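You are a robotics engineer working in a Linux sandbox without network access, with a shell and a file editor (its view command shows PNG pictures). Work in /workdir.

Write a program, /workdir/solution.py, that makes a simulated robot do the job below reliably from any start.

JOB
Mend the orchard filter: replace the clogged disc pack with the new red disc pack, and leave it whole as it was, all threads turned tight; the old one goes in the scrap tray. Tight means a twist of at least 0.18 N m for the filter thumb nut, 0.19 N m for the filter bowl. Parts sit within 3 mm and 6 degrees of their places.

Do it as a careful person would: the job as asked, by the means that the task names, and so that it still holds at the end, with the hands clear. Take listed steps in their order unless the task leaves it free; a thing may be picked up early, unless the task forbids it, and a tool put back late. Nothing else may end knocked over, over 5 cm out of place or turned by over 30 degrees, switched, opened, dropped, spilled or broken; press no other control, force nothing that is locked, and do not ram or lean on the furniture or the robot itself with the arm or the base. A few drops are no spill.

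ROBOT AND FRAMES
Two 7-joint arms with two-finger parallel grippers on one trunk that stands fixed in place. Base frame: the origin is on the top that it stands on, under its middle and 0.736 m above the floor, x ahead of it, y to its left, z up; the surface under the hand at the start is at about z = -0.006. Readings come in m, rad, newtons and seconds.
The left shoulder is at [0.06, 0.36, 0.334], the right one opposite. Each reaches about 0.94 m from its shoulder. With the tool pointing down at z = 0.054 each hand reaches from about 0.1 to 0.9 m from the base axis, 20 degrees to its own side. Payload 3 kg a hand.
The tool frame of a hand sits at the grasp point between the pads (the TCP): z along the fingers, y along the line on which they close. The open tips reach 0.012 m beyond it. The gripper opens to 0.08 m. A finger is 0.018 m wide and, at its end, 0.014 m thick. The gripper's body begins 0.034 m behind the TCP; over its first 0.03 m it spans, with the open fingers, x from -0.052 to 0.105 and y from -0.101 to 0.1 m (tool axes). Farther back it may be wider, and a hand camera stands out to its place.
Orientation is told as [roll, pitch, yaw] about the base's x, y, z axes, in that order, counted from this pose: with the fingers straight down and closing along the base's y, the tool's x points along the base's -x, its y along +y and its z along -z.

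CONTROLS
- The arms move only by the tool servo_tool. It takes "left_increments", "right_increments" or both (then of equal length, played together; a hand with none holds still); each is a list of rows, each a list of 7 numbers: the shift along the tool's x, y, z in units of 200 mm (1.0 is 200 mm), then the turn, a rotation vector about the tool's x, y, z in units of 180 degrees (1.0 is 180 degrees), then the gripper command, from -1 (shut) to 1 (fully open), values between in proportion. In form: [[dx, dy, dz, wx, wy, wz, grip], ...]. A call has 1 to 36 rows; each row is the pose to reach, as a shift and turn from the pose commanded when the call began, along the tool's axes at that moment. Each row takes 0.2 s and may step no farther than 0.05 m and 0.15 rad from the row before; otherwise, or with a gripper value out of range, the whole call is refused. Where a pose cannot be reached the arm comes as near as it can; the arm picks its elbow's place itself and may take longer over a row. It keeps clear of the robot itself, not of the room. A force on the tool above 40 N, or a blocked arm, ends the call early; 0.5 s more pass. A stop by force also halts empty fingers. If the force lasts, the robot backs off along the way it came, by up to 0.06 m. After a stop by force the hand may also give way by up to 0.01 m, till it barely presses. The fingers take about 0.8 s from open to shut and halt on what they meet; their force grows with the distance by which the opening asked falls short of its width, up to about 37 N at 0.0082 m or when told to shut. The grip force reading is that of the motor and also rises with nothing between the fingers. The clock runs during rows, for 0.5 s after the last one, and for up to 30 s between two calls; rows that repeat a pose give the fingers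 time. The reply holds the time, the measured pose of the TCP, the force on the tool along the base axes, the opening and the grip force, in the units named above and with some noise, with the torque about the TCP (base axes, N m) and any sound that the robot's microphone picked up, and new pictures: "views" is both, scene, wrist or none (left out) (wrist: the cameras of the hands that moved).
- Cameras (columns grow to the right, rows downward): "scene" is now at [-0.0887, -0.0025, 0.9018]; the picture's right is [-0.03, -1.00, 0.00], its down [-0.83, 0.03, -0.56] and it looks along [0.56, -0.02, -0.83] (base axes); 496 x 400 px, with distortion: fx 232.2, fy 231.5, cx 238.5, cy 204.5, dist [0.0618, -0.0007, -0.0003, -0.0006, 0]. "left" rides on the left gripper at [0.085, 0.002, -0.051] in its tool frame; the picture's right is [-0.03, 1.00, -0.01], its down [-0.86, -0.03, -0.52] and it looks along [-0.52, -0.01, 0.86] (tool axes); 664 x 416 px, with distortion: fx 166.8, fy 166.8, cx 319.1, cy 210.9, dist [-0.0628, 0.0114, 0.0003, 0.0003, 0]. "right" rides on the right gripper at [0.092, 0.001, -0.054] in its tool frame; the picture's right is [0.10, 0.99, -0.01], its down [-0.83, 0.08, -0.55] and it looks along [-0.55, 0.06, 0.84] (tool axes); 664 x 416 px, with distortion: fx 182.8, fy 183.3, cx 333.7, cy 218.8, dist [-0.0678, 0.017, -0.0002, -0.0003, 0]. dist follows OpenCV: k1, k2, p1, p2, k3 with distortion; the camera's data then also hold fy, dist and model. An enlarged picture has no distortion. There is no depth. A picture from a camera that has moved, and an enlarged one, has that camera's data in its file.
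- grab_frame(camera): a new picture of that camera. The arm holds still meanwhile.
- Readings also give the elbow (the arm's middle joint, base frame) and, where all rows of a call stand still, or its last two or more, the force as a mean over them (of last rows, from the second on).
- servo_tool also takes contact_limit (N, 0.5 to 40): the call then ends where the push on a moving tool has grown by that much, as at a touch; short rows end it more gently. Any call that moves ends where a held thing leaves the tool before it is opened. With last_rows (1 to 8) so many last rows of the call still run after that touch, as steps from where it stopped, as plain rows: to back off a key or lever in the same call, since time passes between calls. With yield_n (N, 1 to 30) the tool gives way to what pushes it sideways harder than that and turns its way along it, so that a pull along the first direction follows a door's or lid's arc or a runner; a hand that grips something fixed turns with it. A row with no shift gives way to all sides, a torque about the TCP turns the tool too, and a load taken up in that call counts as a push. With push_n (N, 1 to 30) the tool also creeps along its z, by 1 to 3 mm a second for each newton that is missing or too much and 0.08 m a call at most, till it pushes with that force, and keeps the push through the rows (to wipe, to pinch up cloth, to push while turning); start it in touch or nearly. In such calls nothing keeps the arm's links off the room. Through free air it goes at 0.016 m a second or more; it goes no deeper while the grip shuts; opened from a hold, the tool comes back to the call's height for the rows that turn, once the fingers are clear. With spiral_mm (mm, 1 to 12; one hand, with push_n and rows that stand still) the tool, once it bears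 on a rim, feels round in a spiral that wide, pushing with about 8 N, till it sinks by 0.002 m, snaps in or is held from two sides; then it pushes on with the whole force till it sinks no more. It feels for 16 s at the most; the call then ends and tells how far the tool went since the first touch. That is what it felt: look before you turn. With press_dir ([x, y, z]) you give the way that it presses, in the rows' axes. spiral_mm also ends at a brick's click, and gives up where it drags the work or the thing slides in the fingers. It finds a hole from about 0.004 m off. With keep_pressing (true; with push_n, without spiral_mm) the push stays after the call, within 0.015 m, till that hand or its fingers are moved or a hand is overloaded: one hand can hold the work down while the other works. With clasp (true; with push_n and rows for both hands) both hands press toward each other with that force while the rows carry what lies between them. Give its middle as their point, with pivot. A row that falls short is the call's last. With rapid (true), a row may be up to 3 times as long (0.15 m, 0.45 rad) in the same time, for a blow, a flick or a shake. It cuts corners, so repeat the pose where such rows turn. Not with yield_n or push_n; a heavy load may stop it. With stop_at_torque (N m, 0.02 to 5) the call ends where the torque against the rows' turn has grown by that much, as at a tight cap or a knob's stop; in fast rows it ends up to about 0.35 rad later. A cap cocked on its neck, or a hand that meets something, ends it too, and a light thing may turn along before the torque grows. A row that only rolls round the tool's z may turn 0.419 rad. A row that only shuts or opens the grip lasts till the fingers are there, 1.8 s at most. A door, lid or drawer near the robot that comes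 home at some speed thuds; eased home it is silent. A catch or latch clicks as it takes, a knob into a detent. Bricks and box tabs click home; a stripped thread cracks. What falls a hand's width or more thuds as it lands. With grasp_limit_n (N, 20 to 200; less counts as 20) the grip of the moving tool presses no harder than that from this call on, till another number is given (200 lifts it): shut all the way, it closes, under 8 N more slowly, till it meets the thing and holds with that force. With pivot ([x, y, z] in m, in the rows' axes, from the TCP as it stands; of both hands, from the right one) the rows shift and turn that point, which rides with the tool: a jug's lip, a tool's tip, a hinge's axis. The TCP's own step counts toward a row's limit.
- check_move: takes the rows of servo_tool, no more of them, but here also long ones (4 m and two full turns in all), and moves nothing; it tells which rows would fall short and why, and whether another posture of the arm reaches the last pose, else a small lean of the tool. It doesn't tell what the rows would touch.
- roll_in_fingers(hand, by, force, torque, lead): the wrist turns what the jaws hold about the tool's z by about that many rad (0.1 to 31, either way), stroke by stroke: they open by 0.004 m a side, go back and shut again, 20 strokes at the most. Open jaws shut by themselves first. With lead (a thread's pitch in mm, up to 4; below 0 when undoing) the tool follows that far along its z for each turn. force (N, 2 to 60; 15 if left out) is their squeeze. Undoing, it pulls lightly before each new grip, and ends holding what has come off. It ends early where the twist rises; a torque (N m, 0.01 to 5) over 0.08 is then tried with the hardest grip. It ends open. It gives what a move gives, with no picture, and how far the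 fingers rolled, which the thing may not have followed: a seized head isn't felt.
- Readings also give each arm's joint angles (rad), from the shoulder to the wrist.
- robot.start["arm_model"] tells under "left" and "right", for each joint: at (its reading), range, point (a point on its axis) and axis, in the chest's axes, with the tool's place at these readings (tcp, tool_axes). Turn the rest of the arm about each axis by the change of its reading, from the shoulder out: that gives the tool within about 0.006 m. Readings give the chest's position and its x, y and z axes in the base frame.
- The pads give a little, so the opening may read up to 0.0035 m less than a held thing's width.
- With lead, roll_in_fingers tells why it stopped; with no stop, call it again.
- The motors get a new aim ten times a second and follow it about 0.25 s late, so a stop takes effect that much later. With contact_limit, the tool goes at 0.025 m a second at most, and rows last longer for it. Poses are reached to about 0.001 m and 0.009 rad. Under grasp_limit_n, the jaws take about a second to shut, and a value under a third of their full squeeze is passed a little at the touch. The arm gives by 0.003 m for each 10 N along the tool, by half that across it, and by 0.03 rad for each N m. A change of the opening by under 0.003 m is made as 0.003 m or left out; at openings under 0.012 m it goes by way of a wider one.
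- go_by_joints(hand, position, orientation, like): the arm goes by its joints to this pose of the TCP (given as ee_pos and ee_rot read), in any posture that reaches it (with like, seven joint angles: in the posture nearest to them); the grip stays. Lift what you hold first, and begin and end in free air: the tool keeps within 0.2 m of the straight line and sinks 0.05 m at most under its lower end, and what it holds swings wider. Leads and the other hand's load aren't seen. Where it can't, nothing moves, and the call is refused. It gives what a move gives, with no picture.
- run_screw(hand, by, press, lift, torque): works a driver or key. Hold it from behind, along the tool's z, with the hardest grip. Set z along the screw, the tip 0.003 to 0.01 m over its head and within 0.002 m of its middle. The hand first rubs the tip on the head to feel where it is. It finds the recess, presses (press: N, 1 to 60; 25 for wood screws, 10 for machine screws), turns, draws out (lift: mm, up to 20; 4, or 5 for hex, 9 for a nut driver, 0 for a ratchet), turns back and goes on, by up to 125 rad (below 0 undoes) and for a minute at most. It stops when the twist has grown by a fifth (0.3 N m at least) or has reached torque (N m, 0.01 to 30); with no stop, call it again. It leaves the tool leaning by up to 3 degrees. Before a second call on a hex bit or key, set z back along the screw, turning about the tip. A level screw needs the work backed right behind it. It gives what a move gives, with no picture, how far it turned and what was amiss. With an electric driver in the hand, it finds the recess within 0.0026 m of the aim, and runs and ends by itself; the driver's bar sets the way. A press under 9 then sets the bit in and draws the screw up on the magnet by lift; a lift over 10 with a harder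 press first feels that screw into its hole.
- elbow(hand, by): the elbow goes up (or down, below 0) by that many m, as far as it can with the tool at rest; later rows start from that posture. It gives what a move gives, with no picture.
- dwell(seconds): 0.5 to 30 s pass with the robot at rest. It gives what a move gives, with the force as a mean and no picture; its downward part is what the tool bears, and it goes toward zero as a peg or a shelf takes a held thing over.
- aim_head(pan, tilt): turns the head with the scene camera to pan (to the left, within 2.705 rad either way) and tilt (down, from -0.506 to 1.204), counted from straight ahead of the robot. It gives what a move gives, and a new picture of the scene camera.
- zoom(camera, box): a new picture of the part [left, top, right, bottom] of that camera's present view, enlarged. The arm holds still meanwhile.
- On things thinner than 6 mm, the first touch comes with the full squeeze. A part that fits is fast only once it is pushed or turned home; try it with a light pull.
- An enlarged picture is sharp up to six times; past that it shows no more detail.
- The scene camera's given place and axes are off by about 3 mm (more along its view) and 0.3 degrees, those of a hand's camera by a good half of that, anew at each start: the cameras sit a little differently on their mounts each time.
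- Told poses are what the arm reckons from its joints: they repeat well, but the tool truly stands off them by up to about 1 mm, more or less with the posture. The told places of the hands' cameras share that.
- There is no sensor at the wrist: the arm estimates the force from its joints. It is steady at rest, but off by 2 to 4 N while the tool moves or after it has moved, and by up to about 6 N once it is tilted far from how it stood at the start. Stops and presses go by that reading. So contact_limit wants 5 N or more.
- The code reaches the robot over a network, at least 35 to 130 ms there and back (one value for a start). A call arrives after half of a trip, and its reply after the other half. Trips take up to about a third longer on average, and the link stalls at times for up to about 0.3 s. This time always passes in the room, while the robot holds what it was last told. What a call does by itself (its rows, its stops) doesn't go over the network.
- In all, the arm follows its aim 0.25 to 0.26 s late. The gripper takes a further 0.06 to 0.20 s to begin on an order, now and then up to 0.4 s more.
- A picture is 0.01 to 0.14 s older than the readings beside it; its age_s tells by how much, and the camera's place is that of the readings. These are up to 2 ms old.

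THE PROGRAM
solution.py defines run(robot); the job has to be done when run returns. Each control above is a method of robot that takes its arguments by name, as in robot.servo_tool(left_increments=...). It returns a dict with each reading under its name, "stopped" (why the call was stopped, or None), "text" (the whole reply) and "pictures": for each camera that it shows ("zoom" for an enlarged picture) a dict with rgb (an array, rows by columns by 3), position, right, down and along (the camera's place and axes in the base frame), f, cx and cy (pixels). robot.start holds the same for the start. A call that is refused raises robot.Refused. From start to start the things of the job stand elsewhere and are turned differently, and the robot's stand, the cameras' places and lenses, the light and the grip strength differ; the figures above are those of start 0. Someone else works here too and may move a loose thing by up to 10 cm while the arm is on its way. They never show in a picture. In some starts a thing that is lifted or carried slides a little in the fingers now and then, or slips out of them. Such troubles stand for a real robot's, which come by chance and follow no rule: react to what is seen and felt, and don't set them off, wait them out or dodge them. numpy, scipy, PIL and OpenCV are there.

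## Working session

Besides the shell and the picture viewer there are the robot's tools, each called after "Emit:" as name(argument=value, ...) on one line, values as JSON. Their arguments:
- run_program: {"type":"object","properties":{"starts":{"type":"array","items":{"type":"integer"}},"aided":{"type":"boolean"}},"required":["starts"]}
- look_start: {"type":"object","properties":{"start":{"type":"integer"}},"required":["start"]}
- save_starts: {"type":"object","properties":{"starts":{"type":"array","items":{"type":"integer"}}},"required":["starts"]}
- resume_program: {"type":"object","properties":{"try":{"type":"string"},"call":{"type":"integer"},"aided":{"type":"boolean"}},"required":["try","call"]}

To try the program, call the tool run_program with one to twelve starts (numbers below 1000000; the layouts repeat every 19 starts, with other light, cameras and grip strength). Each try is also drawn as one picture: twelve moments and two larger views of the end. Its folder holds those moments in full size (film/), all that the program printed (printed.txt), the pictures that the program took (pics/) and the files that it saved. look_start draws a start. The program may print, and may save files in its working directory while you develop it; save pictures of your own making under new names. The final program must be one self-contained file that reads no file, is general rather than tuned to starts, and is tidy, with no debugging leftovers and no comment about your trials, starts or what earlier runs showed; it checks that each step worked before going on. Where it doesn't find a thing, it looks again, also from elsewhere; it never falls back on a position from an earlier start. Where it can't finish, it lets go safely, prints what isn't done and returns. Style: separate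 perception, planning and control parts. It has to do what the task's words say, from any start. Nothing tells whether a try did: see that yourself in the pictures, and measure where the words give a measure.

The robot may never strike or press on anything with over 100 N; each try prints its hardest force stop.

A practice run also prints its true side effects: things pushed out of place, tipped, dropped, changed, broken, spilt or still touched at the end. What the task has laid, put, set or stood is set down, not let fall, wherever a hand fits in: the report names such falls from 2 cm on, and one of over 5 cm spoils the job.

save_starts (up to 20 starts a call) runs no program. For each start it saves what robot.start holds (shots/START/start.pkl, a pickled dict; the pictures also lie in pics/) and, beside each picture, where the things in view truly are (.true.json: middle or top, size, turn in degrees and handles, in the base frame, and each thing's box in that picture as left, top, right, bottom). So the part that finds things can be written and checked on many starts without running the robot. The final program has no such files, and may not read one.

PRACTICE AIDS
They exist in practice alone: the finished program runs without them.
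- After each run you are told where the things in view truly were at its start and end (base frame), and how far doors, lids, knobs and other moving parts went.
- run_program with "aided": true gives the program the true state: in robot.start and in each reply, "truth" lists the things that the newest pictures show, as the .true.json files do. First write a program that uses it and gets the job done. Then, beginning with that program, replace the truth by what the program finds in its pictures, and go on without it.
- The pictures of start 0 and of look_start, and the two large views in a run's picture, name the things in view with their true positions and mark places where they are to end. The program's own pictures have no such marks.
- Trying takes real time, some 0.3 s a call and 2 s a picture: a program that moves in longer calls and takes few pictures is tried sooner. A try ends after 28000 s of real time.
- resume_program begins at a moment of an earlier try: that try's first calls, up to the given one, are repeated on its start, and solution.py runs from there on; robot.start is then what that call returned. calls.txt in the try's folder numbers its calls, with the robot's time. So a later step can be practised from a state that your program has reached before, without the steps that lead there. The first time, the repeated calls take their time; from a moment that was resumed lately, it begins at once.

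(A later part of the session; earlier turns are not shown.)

Emit:
run_program(starts=[2000,2001,2002,2003,2004,2005,2006,2007,2008,2009,2010,2011])

```text
start 2000: the program ran to its end; ended at 802 s after 563 calls; force stops 0; side effects: none; picture: runs/045_start2000/film.png
truly, at the start (base frame, m): filter head middle [0.564, -0.106, 0.076], turned 100.0 degrees; red disc pack middle [0.602, -0.323, 0.017], turned 100.0 degrees; yellow disc pack middle [0.564, -0.106, 0.099], turned 100.0 degrees; blue disc pack middle [0.564, -0.106, 0.121], turned 100.0 degrees; filter collar middle [0.564, -0.106, 0.137], turned 100.0 degrees; filter thumb nut middle [0.564, -0.106, 0.152], turned -41.0 degrees; filter bowl middle [0.564, -0.106, 0.126], turned 84.0 degrees; clogged disc pack middle [0.564, -0.106, 0.077], turned 100.0 degrees; filter scrap top [0.489, 0.185, 0.002], turned 99.0 degrees; orchard filter leaflet middle [0.239, -0.102, 0.13], turned 106.0 degrees; filter spares board middle [0.58, -0.386, 0.007], turned 72.0 degrees; scrap tray middle [0.489, 0.185, 0.013], turned 99.0 degrees
truly, at the end (base frame, m): filter head middle [0.564, -0.106, 0.076], turned 100.0 degrees; red disc pack middle [0.564, -0.106, 0.077], turned 131.0 degrees; yellow disc pack middle [0.564, -0.106, 0.099], turned 90.0 degrees; blue disc pack middle [0.564, -0.106, 0.121], turned 113.0 degrees; filter collar middle [0.564, -0.106, 0.137], turned 5.0 degrees; filter thumb nut middle [0.564, -0.106, 0.15], turned -74.0 degrees; filter bowl middle [0.564, -0.106, 0.123], turned 73.0 degrees; clogged disc pack middle [0.472, 0.181, 0.013], turned 165.0 degrees; filter scrap top [0.489, 0.185, 0.002], turned 99.0 degrees; orange t-shirt middle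 [0.306, -0.606, 0.035], its own corners (two of the hem, then the upper outer ends) [[0.372, -0.593, 0.005], [0.318, -0.606, 0.005], [0.257, -0.518, 0.005], [0.373, -0.672, 0.005]], the middle of its top edge [0.203, -0.613, 0.006], 21% lying open; small wash basket middle [0.301, -0.597, 0.031], turned 100.0 degrees
The filter is mended, and the clogged pack is in the tray.

start 2001: the program ran to its end; ended at 792 s after 525 calls; force stops 0; side effects: none; picture: runs/045_start2001/film.png
truly, at the start (base frame, m): filter head middle [0.401, -0.093, 0.071], turned 106.0 degrees; red disc pack middle [0.557, -0.252, 0.004], turned 118.0 degrees; yellow disc pack middle [0.401, -0.093, 0.094], turned 106.0 degrees; blue disc pack middle [0.401, -0.093, 0.116], turned 106.0 degrees; filter collar middle [0.401, -0.093, 0.132], turned 106.0 degrees; filter thumb nut middle [0.401, -0.093, 0.146], turned 104.0 degrees; filter bowl middle [0.401, -0.093, 0.119], turned 106.0 degrees; clogged disc pack middle [0.401, -0.093, 0.072], turned 106.0 degrees; filter scrap top [0.395, 0.149, -0.003], turned 103.0 degrees; filter spares board middle [0.508, -0.336, 0.002], turned 122.0 degrees; orchard filter leaflet middle [0.202, -0.079, 0.126], turned 103.0 degrees; scrap tray middle [0.395, 0.149, 0.008], turned 103.0 degrees
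truly, at the end (base frame, m): filter head middle [0.401, -0.093, 0.071], turned 106.0 degrees; red disc pack middle [0.401, -0.093, 0.072], turned -52.0 degrees; yellow disc pack middle [0.401, -0.093, 0.094], turned 91.0 degrees; blue disc pack middle [0.401, -0.094, 0.116], turned 87.0 degrees; filter collar middle [0.401, -0.093, 0.132], turned 117.0 degrees; filter thumb nut middle [0.401, -0.093, 0.145], turned 53.0 degrees; filter bowl middle [0.401, -0.093, 0.119], turned 84.0 degrees; clogged disc pack middle [0.399, 0.153, 0.008], turned 39.0 degrees; filter scrap top [0.395, 0.149, -0.003], turned 103.0 degrees; orange t-shirt middle [0.286, -0.603, 0.031], its own corners (two of the hem, then the upper outer ends) [[0.351, -0.588, 0.001], [0.297, -0.603, 0.001], [0.234, -0.517, 0.0], [0.355, -0.667, 0.0]], the middle of its top edge [0.182, -0.613, 0.001], 21% lying open; small wash basket middle [0.28, -0.594, 0.026], turned 102.0 degrees
The filter is mended, and the clogged pack is in the tray.

start 2002: the program ran to its end; ended at 829 s after 560 calls; force stops 0; side effects: none; picture: runs/045_start2002/film.png
truly, at the start (base frame, m): filter head middle [0.501, -0.052, 0.07], turned 102.0 degrees; red disc pack middle [0.545, -0.268, 0.01], turned 102.0 degrees; yellow disc pack middle [0.501, -0.052, 0.092], turned 102.0 degrees; blue disc pack middle [0.501, -0.052, 0.114], turned 102.0 degrees; filter collar middle [0.501, -0.052, 0.13], turned 102.0 degrees; filter thumb nut middle [0.501, -0.052, 0.143], turned 102.0 degrees; filter bowl middle [0.501, -0.052, 0.117], turned 102.0 degrees; clogged disc pack middle [0.501, -0.052, 0.07], turned 102.0 degrees; filter scrap top [0.499, 0.159, -0.005], turned 89.0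 degrees; filter spares board middle [0.493, -0.28, 0.0], turned 108.0 degrees; scrap tray middle [0.499, 0.159, 0.006], turned 89.0 degrees; orchard filter leaflet middle [0.246, -0.138, 0.124], turned 110.0 degrees
truly, at the end (base frame, m): filter head middle [0.5, -0.053, 0.07], turned 102.0 degrees; red disc pack middle [0.5, -0.052, 0.07], turned -130.0 degrees; yellow disc pack middle [0.5, -0.052, 0.092], turned 100.0 degrees; blue disc pack middle [0.501, -0.052, 0.114], turned 116.0 degrees; filter collar middle [0.501, -0.052, 0.13], turned 97.0 degrees; filter thumb nut middle [0.5, -0.053, 0.143], turned 51.0 degrees; filter bowl middle [0.5, -0.053, 0.117], turned 150.0 degrees; clogged disc pack middle [0.493, 0.16, 0.006], turned 166.0 degrees; filter scrap top [0.499, 0.159, -0.005], turned 89.0 degrees; orange t-shirt middle [0.277, -0.586, 0.029], its own corners (two of the hem, then the upper outer ends) [[0.343, -0.577, -0.001], [0.288, -0.587, -0.001], [0.232, -0.496, -0.002], [0.341, -0.656, -0.002]], the middle of its top edge [0.173, -0.588, -0.001], 21% lying open; small wash basket middle [0.272, -0.577, 0.024], turned 97.0 degrees
The filter is mended, and the clogged pack is in the tray.

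start 2003: the program ran to its end; ended at 814 s after 591 calls; force stops 0; side effects: none; picture: runs/045_start2003/film.png
truly, at the start (base frame, m): filter head middle [0.477, -0.162, 0.069], turned 67.0 degrees; red disc pack middle [0.5, -0.391, 0.007], turned 79.0 degrees; yellow disc pack middle [0.477, -0.162, 0.092], turned 67.0 degrees; blue disc pack middle [0.477, -0.162, 0.114], turned 67.0 degrees; filter collar middle [0.477, -0.162, 0.13], turned 67.0 degrees; filter thumb nut middle [0.477, -0.162, 0.142], turned 67.0 degrees; filter bowl middle [0.477, -0.162, 0.119], turned -12.0 degrees; clogged disc pack middle [0.477, -0.162, 0.07], turned 67.0 degrees; filter scrap top [0.507, 0.128, -0.005], turned 90.0 degrees; orchard filter leaflet middle [0.239, -0.078, 0.123], turned 93.0 degrees; filter spares board middle [0.578, -0.371, 0.0], turned 131.0 degrees; scrap tray middle [0.507, 0.128, 0.006], turned 90.0 degrees
truly, at the end (base frame, m): filter head middle [0.477, -0.162, 0.069], turned 67.0 degrees; red disc pack middle [0.477, -0.161, 0.07], turned 128.0 degrees; yellow disc pack middle [0.477, -0.161, 0.092], turned 68.0 degrees; blue disc pack middle [0.477, -0.162, 0.114], turned 103.0 degrees; filter collar middle [0.477, -0.162, 0.129], turned 167.0 degrees; filter thumb nut middle [0.477, -0.162, 0.142], turned 76.0 degrees; filter bowl middle [0.477, -0.162, 0.116], turned -59.0 degrees; clogged disc pack middle [0.495, 0.126, 0.006], turned 157.0 degrees; filter scrap top [0.507, 0.128, -0.005], turned 90.0 degrees; orange t-shirt middle [0.229, -0.593, 0.028], its own corners (two of the hem, then the upper outer ends) [[0.296, -0.59, -0.002], [0.24, -0.595, -0.002], [0.194, -0.498, -0.002], [0.285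, -0.669, -0.002]], the middle of its top edge [0.126, -0.584, -0.002], 21% lying open; small wash basket middle [0.225, -0.583, 0.024], turned 91.0 degrees
The filter is mended, and the clogged pack is in the tray.

start 2004: the program ran to its end; ended at 847 s after 584 calls; force stops 0; side effects: none; picture: runs/045_start2004/film.png
truly, at the start (base frame, m): filter head middle [0.472, 0.09, 0.078], turned 157.0 degrees; red disc pack middle [0.607, -0.072, 0.019], turned 152.0 degrees; yellow disc pack middle [0.472, 0.09, 0.101], turned 157.0 degrees; blue disc pack middle [0.472, 0.09, 0.123], turned 157.0 degrees; filter collar middle [0.472, 0.09, 0.139], turned 157.0 degrees; filter thumb nut middle [0.472, 0.09, 0.152], turned -74.0 degrees; filter bowl middle [0.472, 0.09, 0.127], turned -43.0 degrees; clogged disc pack middle [0.472, 0.09, 0.079], turned 157.0 degrees; filter scrap top [0.193, 0.159, 0.004], turned 131.0 degrees; filter spares board middle [0.645, -0.102, 0.009], turned 170.0 degrees
truly, at the end (base frame, m): filter head middle [0.472, 0.09, 0.078], turned 157.0 degrees; red disc pack middle [0.472, 0.089, 0.079], turned 152.0 degrees; yellow disc pack middle [0.472, 0.089, 0.101], turned 133.0 degrees; blue disc pack middle [0.472, 0.09, 0.123], turned 148.0 degrees; filter collar middle [0.472, 0.09, 0.139], turned 161.0 degrees; filter thumb nut middle [0.472, 0.09, 0.152], turned 60.0 degrees; filter bowl middle [0.472, 0.09, 0.125], turned -95.0 degrees; clogged disc pack middle [0.199, 0.167, 0.015], turned 52.0 degrees; filter scrap top [0.193, 0.159, 0.004], turned 131.0 degrees; orange t-shirt middle [0.602, -0.49, 0.037], its own corners (two of the hem, then the upper outer ends) [[0.64, -0.434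, 0.007], [0.611, -0.482, 0.007], [0.506, -0.461, 0.007], [0.697, -0.49, 0.007]], the middle of its top edge [0.533, -0.567, 0.008], 21% lying open
The filter is mended, and the clogged pack is in the tray.

start 2005: the program ran to its end; ended at 715 s after 414 calls; force stops 0; side effects: none; picture: runs/045_start2005/film.png
truly, at the start (base frame, m): filter head middle [0.455, -0.114, 0.074], turned 75.0 degrees; red disc pack middle [0.505, -0.363, 0.015], turned 86.0 degrees; yellow disc pack middle [0.455, -0.114, 0.097], turned 75.0 degrees; blue disc pack middle [0.455, -0.114, 0.119], turned 75.0 degrees; filter collar middle [0.455, -0.114, 0.135], turned 75.0 degrees; filter thumb nut middle [0.455, -0.114, 0.148], turned 75.0 degrees; filter bowl middle [0.455, -0.114, 0.123], turned -119.0 degrees; clogged disc pack middle [0.455, -0.114, 0.075], turned 75.0 degrees; filter scrap top [0.492, 0.155, 0.0], turned 91.0 degrees; scrap tray middle [0.492, 0.155, 0.011], turned 91.0 degrees; filter spares board middle [0.486, -0.302, 0.005], turned 88.0 degrees
truly, at the end (base frame, m): filter head middle [0.455, -0.114, 0.074], turned 75.0 degrees; red disc pack middle [0.505, -0.363, 0.015], turned 86.0 degrees; yellow disc pack middle [0.455, -0.114, 0.097], turned 75.0 degrees; blue disc pack middle [0.455, -0.114, 0.119], turned 75.0 degrees; filter collar middle [0.455, -0.114, 0.135], turned 75.0 degrees; filter thumb nut middle [0.455, -0.114, 0.148], turned 75.0 degrees; filter bowl middle [0.219, 0.254, 0.025], turned -124.0 degrees; clogged disc pack middle [0.455, -0.114, 0.075], turned 75.0 degrees; filter scrap top [0.492, 0.155, 0.0], turned 91.0 degrees; orange t-shirt middle [0.176, -0.629, 0.032], its own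 corners (two of the hem, then the upper outer ends) [[0.245, -0.635, 0.004], [0.187, -0.631, 0.004], [0.155, -0.531, 0.003], [0.223, -0.723, 0.003]], the middle of its top edge [0.073, -0.606, 0.004], 22% lying open
Trying again, since a part slipped out of the fingers.
Trying again, since the bowl is not to be found within reach.
Trying again, since the bowl is not to be found within reach.
Trying again, since the bowl is not to be found within reach.
Trying again, since the bowl is not to be found within reach.
Could not take the bowl off, since the bowl is not to be found within reach.
Not done: the clogged pack is not in the tray.
Not done: the red disc pack is not on the filter.
Not done: the bowl is not on the filter.

start 2006: the program ran to its end; ended at 815 s after 544 calls; force stops 0; side effects: none; picture: runs/045_start2006/film.png
truly, at the start (base frame, m): filter head middle [0.556, 0.053, 0.069], turned 126.0 degrees; red disc pack middle [0.601, -0.172, 0.007], turned 118.0 degrees; yellow disc pack middle [0.556, 0.053, 0.092], turned 126.0 degrees; blue disc pack middle [0.556, 0.053, 0.114], turned 126.0 degrees; filter collar middle [0.556, 0.053, 0.13], turned 126.0 degrees; filter thumb nut middle [0.556, 0.053, 0.143], turned 126.0 degrees; filter bowl middle [0.556, 0.053, 0.117], turned -115.0 degrees; clogged disc pack middle [0.556, 0.053, 0.07], turned 126.0 degrees; filter scrap top [0.423, 0.282, -0.005], turned 106.0 degrees; scrap tray middle [0.423, 0.282, 0.006], turned 106.0 degrees; filter spares board middle [0.531, -0.224, 0.0], turned 89.0 degrees
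truly, at the end (base frame, m): filter head middle [0.556, 0.053, 0.069], turned 126.0 degrees; red disc pack middle [0.557, 0.053, 0.07], turned -94.0 degrees; yellow disc pack middle [0.557, 0.053, 0.092], turned 133.0 degrees; blue disc pack middle [0.556, 0.054, 0.114], turned -134.0 degrees; filter collar middle [0.556, 0.053, 0.13], turned 132.0 degrees; filter thumb nut middle [0.556, 0.053, 0.143], turned 166.0 degrees; filter bowl middle [0.556, 0.053, 0.116], turned 21.0 degrees; clogged disc pack middle [0.414, 0.277, 0.006], turned 163.0 degrees; filter scrap top [0.423, 0.282, -0.005], turned 106.0 degrees; orange t-shirt middle [0.307, -0.521, 0.028], its own corners (two of the hem, then the upper outer ends) [[0.372, -0.503, -0.002], [0.319, -0.52, -0.002], [0.252, -0.437, -0.002], [0.38, -0.582, -0.002]], the middle of its top edge [0.205, -0.536, -0.001], 21% lying open; small wash basket middle [0.302, -0.512, 0.024], turned 105.0 degrees
The filter is mended, and the clogged pack is in the tray.

start 2007: the program ran to its end; ended at 891 s after 598 calls; force stops 0; side effects: none; picture: runs/045_start2007/film.png
truly, at the start (base frame, m): filter head middle [0.328, -0.057, 0.076], turned 131.0 degrees; red disc pack middle [0.542, -0.136, 0.017], turned 141.0 degrees; yellow disc pack middle [0.328, -0.057, 0.099], turned 131.0 degrees; blue disc pack middle [0.328, -0.057, 0.121], turned 131.0 degrees; filter collar middle [0.328, -0.057, 0.137], turned 131.0 degrees; filter thumb nut middle [0.328, -0.057, 0.151], turned -79.0 degrees; filter bowl middle [0.328, -0.057, 0.126], turned 57.0 degrees; clogged disc pack middle [0.328, -0.057, 0.077], turned 131.0 degrees; filter scrap top [0.194, 0.13, 0.002], turned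 152.0 degrees; orchard filter leaflet middle [0.2, -0.205, 0.131], turned 142.0 degrees
truly, at the end (base frame, m): filter head middle [0.328, -0.057, 0.076], turned 131.0 degrees; red disc pack middle [0.328, -0.056, 0.077], turned -174.0 degrees; yellow disc pack middle [0.327, -0.057, 0.099], turned 127.0 degrees; blue disc pack middle [0.329, -0.057, 0.121], turned 131.0 degrees; filter collar middle [0.328, -0.057, 0.137], turned 136.0 degrees; filter thumb nut middle [0.328, -0.057, 0.15], turned -98.0 degrees; filter bowl middle [0.328, -0.057, 0.124], turned 173.0 degrees; clogged disc pack middle [0.195, 0.131, 0.013], turned 101.0 degrees; filter scrap top [0.194, 0.13, 0.002], turned 152.0 degrees; orange t-shirt middle [0.558, -0.506, 0.036], its own corners (two of the hem, then the upper outer ends) [[0.598, -0.452, 0.006], [0.566, -0.499, 0.006], [0.462, -0.473, 0.005], [0.652, -0.51, 0.005]], the middle of its top edge [0.485, -0.58, 0.006], 21% lying open; small wash basket middle [0.548, -0.503, 0.031], turned 142.0 degrees
The filter is mended, and the clogged pack is in the tray.

start 2008: the program ran to its end; ended at 255 s after 171 calls; force stops 0; side effects: none; picture: runs/045_start2008/film.png
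truly, at the start (base frame, m): filter head middle [0.411, -0.013, 0.076], turned 150.0 degrees; red disc pack middle [0.516, -0.211, 0.017], turned 134.0 degrees; yellow disc pack middle [0.411, -0.013, 0.099], turned 150.0 degrees; blue disc pack middle [0.411, -0.013, 0.121], turned 150.0 degrees; filter collar middle [0.411, -0.013, 0.137], turned 150.0 degrees; filter thumb nut middle [0.411, -0.013, 0.151], turned -159.0 degrees; filter bowl middle [0.411, -0.013, 0.125], turned 38.0 degrees; clogged disc pack middle [0.411, -0.013, 0.077], turned 150.0 degrees; filter scrap top [0.292, 0.162, 0.002], turned 125.0 degrees; filter spares board middle [0.566, -0.225, 0.007], turned 171.0 degrees
truly, at the end (base frame, m): filter head middle [0.411, -0.013, 0.076], turned 150.0 degrees; red disc pack middle [0.516, -0.211, 0.017], turned 134.0 degrees; yellow disc pack middle [0.411, -0.013, 0.099], turned 150.0 degrees; blue disc pack middle [0.411, -0.013, 0.121], turned 150.0 degrees; filter collar middle [0.411, -0.013, 0.137], turned 150.0 degrees; filter thumb nut middle [0.411, -0.013, 0.151], turned -159.0 degrees; filter bowl middle [0.411, -0.013, 0.125], turned 38.0 degrees; clogged disc pack middle [0.411, -0.013, 0.077], turned 150.0 degrees; filter scrap top [0.292, 0.162, 0.002], turned 125.0 degrees; orange t-shirt middle [0.528, -0.577, 0.035], its own corners (two of the hem, then the upper outer ends) [[0.576, -0.53, 0.005], [0.538, -0.571, 0.005], [0.439, -0.531, 0.005], [0.621, -0.596, 0.005]], the middle of its top edge [0.445, -0.64, 0.005], 21% lying open; small wash basket middle [0.519, -0.573, 0.031], turned 133.0 degrees
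Trying again, since the scrap tray is not to be seen.
Trying again, since the scrap tray is not to be seen.
Trying again, since the scrap tray is not to be seen.
Trying again, since the scrap tray is not to be seen.
Trying again, since the scrap tray is not to be seen.
Could not find the filter and the tray, since the scrap tray is not to be seen.
Not done: the clogged pack is not in the tray.
Not done: the red disc pack is not on the filter.

start 2009: the program ran to its end; ended at 823 s after 569 calls; force stops 0; side effects: none; picture: runs/045_start2009/film.png
truly, at the start (base frame, m): filter head middle [0.476, -0.082, 0.074], turned 119.0 degrees; red disc pack middle [0.581, -0.275, 0.015], turned 119.0 degrees; yellow disc pack middle [0.476, -0.082, 0.097], turned 119.0 degrees; blue disc pack middle [0.476, -0.082, 0.119], turned 119.0 degrees; filter collar middle [0.476, -0.082, 0.135], turned 119.0 degrees; filter thumb nut middle [0.476, -0.082, 0.148], turned 119.0 degrees; filter bowl middle [0.476, -0.082, 0.124], turned 105.0 degrees; clogged disc pack middle [0.476, -0.082, 0.075], turned 119.0 degrees; filter scrap top [0.421, 0.192, 0.0], turned 113.0 degrees; filter spares board middle [0.54, -0.289, 0.005], turned 138.0 degrees; scrap tray middle [0.421, 0.192, 0.011], turned 113.0 degrees
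truly, at the end (base frame, m): filter head middle [0.476, -0.082, 0.074], turned 119.0 degrees; red disc pack middle [0.476, -0.082, 0.075], turned -131.0 degrees; yellow disc pack middle [0.476, -0.082, 0.097], turned 99.0 degrees; blue disc pack middle [0.476, -0.082, 0.119], turned -112.0 degrees; filter collar middle [0.476, -0.082, 0.135], turned 129.0 degrees; filter thumb nut middle [0.476, -0.082, 0.148], turned 45.0 degrees; filter bowl middle [0.476, -0.082, 0.122], turned 144.0 degrees; clogged disc pack middle [0.411, 0.188, 0.011], turned -136.0 degrees; filter scrap top [0.421, 0.192, 0.0], turned 113.0 degrees; orange t-shirt middle [0.335, -0.586, 0.033], its own corners (two of the hem, then the upper outer ends) [[0.401, -0.568, 0.004], [0.347, -0.585, 0.003], [0.28, -0.502, 0.003], [0.407, -0.647, 0.003]], the middle of its top edge [0.233, -0.6, 0.004], 21% lying open; small wash basket middle [0.33, -0.577, 0.029], turned 104.0 degrees
The filter is mended, and the clogged pack is in the tray.

start 2010: the program ran to its end; ended at 840 s after 553 calls; force stops 0; side effects: none; picture: runs/045_start2010/film.png
truly, at the start (base frame, m): filter head middle [0.406, 0.083, 0.075], turned 162.0 degrees; red disc pack middle [0.534, -0.085, 0.015], turned 133.0 degrees; yellow disc pack middle [0.406, 0.083, 0.097], turned 162.0 degrees; blue disc pack middle [0.406, 0.083, 0.119], turned 162.0 degrees; filter collar middle [0.406, 0.083, 0.135], turned 162.0 degrees; filter thumb nut middle [0.406, 0.083, 0.15], turned 82.0 degrees; filter bowl middle [0.406, 0.083, 0.122], turned 162.0 degrees; clogged disc pack middle [0.406, 0.083, 0.075], turned 162.0 degrees; filter scrap top [0.149, 0.143, 0.0], turned 128.0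 degrees; filter spares board middle [0.569, -0.087, 0.005], turned -162.0 degrees; orchard filter leaflet middle [0.26, -0.235, 0.129], turned 133.0 degrees
truly, at the end (base frame, m): filter head middle [0.406, 0.083, 0.075], turned 161.0 degrees; red disc pack middle [0.406, 0.083, 0.075], turned -71.0 degrees; yellow disc pack middle [0.407, 0.083, 0.097], turned 156.0 degrees; blue disc pack middle [0.407, 0.083, 0.119], turned 177.0 degrees; filter collar middle [0.407, 0.083, 0.135], turned 132.0 degrees; filter thumb nut middle [0.406, 0.083, 0.148], turned 166.0 degrees; filter bowl middle [0.406, 0.083, 0.122], turned 48.0 degrees; clogged disc pack middle [0.169, 0.14, 0.011], turned 52.0 degrees; filter scrap top [0.15, 0.143, 0.0], turned 128.0 degrees
The filter is mended, and the clogged pack is in the tray.

start 2011: the program ran to its end; ended at 874 s after 584 calls; force stops 0; side effects: none; picture: runs/045_start2011/film.png
truly, at the start (base frame, m): filter head middle [0.415, -0.022, 0.077], turned 124.0 degrees; red disc pack middle [0.614, -0.109, 0.016], turned 155.0 degrees; yellow disc pack middle [0.415, -0.022, 0.099], turned 124.0 degrees; blue disc pack middle [0.415, -0.022, 0.121], turned 124.0 degrees; filter collar middle [0.415, -0.022, 0.137], turned 124.0 degrees; filter thumb nut middle [0.415, -0.022, 0.151], turned -138.0 degrees; filter bowl middle [0.415, -0.022, 0.124], turned 124.0 degrees; clogged disc pack middle [0.415, -0.022, 0.077], turned 124.0 degrees; filter scrap top [0.195, 0.214, 0.002], turned 160.0 degrees; filter spares board middle [0.603, -0.187, 0.007], turned 92.0 degrees; orange t-shirt middle [0.555, -0.533, 0.036], its own corners (two of the hem, then the upper outer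 ends) [[0.599, -0.482, 0.006], [0.564, -0.526, 0.006], [0.462, -0.493, 0.005], [0.649, -0.543, 0.005]], the middle of its top edge [0.478, -0.602, 0.006], 21% lying open; small wash basket middle [0.545, -0.529, 0.031], turned 138.0 degrees
truly, at the end (base frame, m): filter head middle [0.415, -0.022, 0.077], turned 124.0 degrees; red disc pack middle [0.415, -0.022, 0.077], turned -30.0 degrees; yellow disc pack middle [0.415, -0.022, 0.099], turned 130.0 degrees; blue disc pack middle [0.415, -0.022, 0.121], turned 177.0 degrees; filter collar middle [0.415, -0.022, 0.137], turned 149.0 degrees; filter thumb nut middle [0.415, -0.022, 0.15], turned -179.0 degrees; filter bowl middle [0.415, -0.022, 0.124], turned 121.0 degrees; clogged disc pack middle [0.167, 0.226, 0.013], turned 9.0 degrees; filter scrap top [0.195, 0.214, 0.002], turned 160.0 degrees; orange t-shirt middle [0.555, -0.533, 0.036], its own corners (two of the hem, then the upper outer ends) [[0.599, -0.482, 0.006], [0.564, -0.526, 0.006], [0.462, -0.493, 0.005], [0.649, -0.543, 0.005]], the middle of its top edge [0.478, -0.602, 0.006], 21% lying open; small wash basket middle [0.545, -0.529, 0.031], turned 138.0 degrees
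The filter is mended, and the clogged pack is in the tray.
```

```bash
cd /workdir && ls runs | tail -15 && cat runs/045_start2008/printed.txt && cat runs/045_start2005/printed.txt && ls runs/045_start2008/pics | head -50 && wc -l src/*.py
```

```text
044_start225
044_start226
044_start227
045_start2000
045_start2001
045_start2002
045_start2003
045_start2004
045_start2005
045_start2006
045_start2007
045_start2008
045_start2009
045_start2010
045_start2011
Trying again, since the scrap tray is not to be seen.
Trying again, since the scrap tray is not to be seen.
Trying again, since the scrap tray is not to be seen.
Trying again, since the scrap tray is not to be seen.
Trying again, since the scrap tray is not to be seen.
Could not find the filter and the tray, since the scrap tray is not to be seen.
Not done: the clogged pack is not in the tray.
Not done: the red disc pack is not on the filter.
Trying again, since a part slipped out of the fingers.
Trying again, since the bowl is not to be found within reach.
Trying again, since the bowl is not to be found within reach.
Trying again, since the bowl is not to be found within reach.
Trying again, since the bowl is not to be found within reach.
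Could not take the bowl off, since the bowl is not to be found within reach.
Not done: the clogged pack is not in the tray.
Not done: the red disc pack is not on the filter.
Not done: the bowl is not on the filter.
000_left.json
000_left.png
000_right.json
000_right.png
000_scene.json
000_scene.png
009_zoom.json
009_zoom.png
015_zoom.json
015_zoom.png
019_zoom.json
019_zoom.png
024_zoom.json
024_zoom.png
029_zoom.json
029_zoom.png
033_zoom.json
033_zoom.png
044_zoom.json
044_zoom.png
050_zoom.json
050_zoom.png
054_zoom.json
054_zoom.png
059_zoom.json
059_zoom.png
064_zoom.json
064_zoom.png
069_zoom.json
069_zoom.png
079_zoom.json
079_zoom.png
085_zoom.json
085_zoom.png
089_zoom.json
089_zoom.png
094_zoom.json
094_zoom.png
098_zoom.json
098_zoom.png
103_zoom.json
103_zoom.png
113_zoom.json
113_zoom.png
119_zoom.json
119_zoom.png
123_zoom.json
123_zoom.png
128_zoom.json
128_zoom.png
  179 src/10_head.py
  112 src/20_things.py
  170 src/30_picture.py
  202 src/35_find.py
  373 src/50_plan.py
  182 src/70_control.py
  482 src/80_job.py
 1700 total
```

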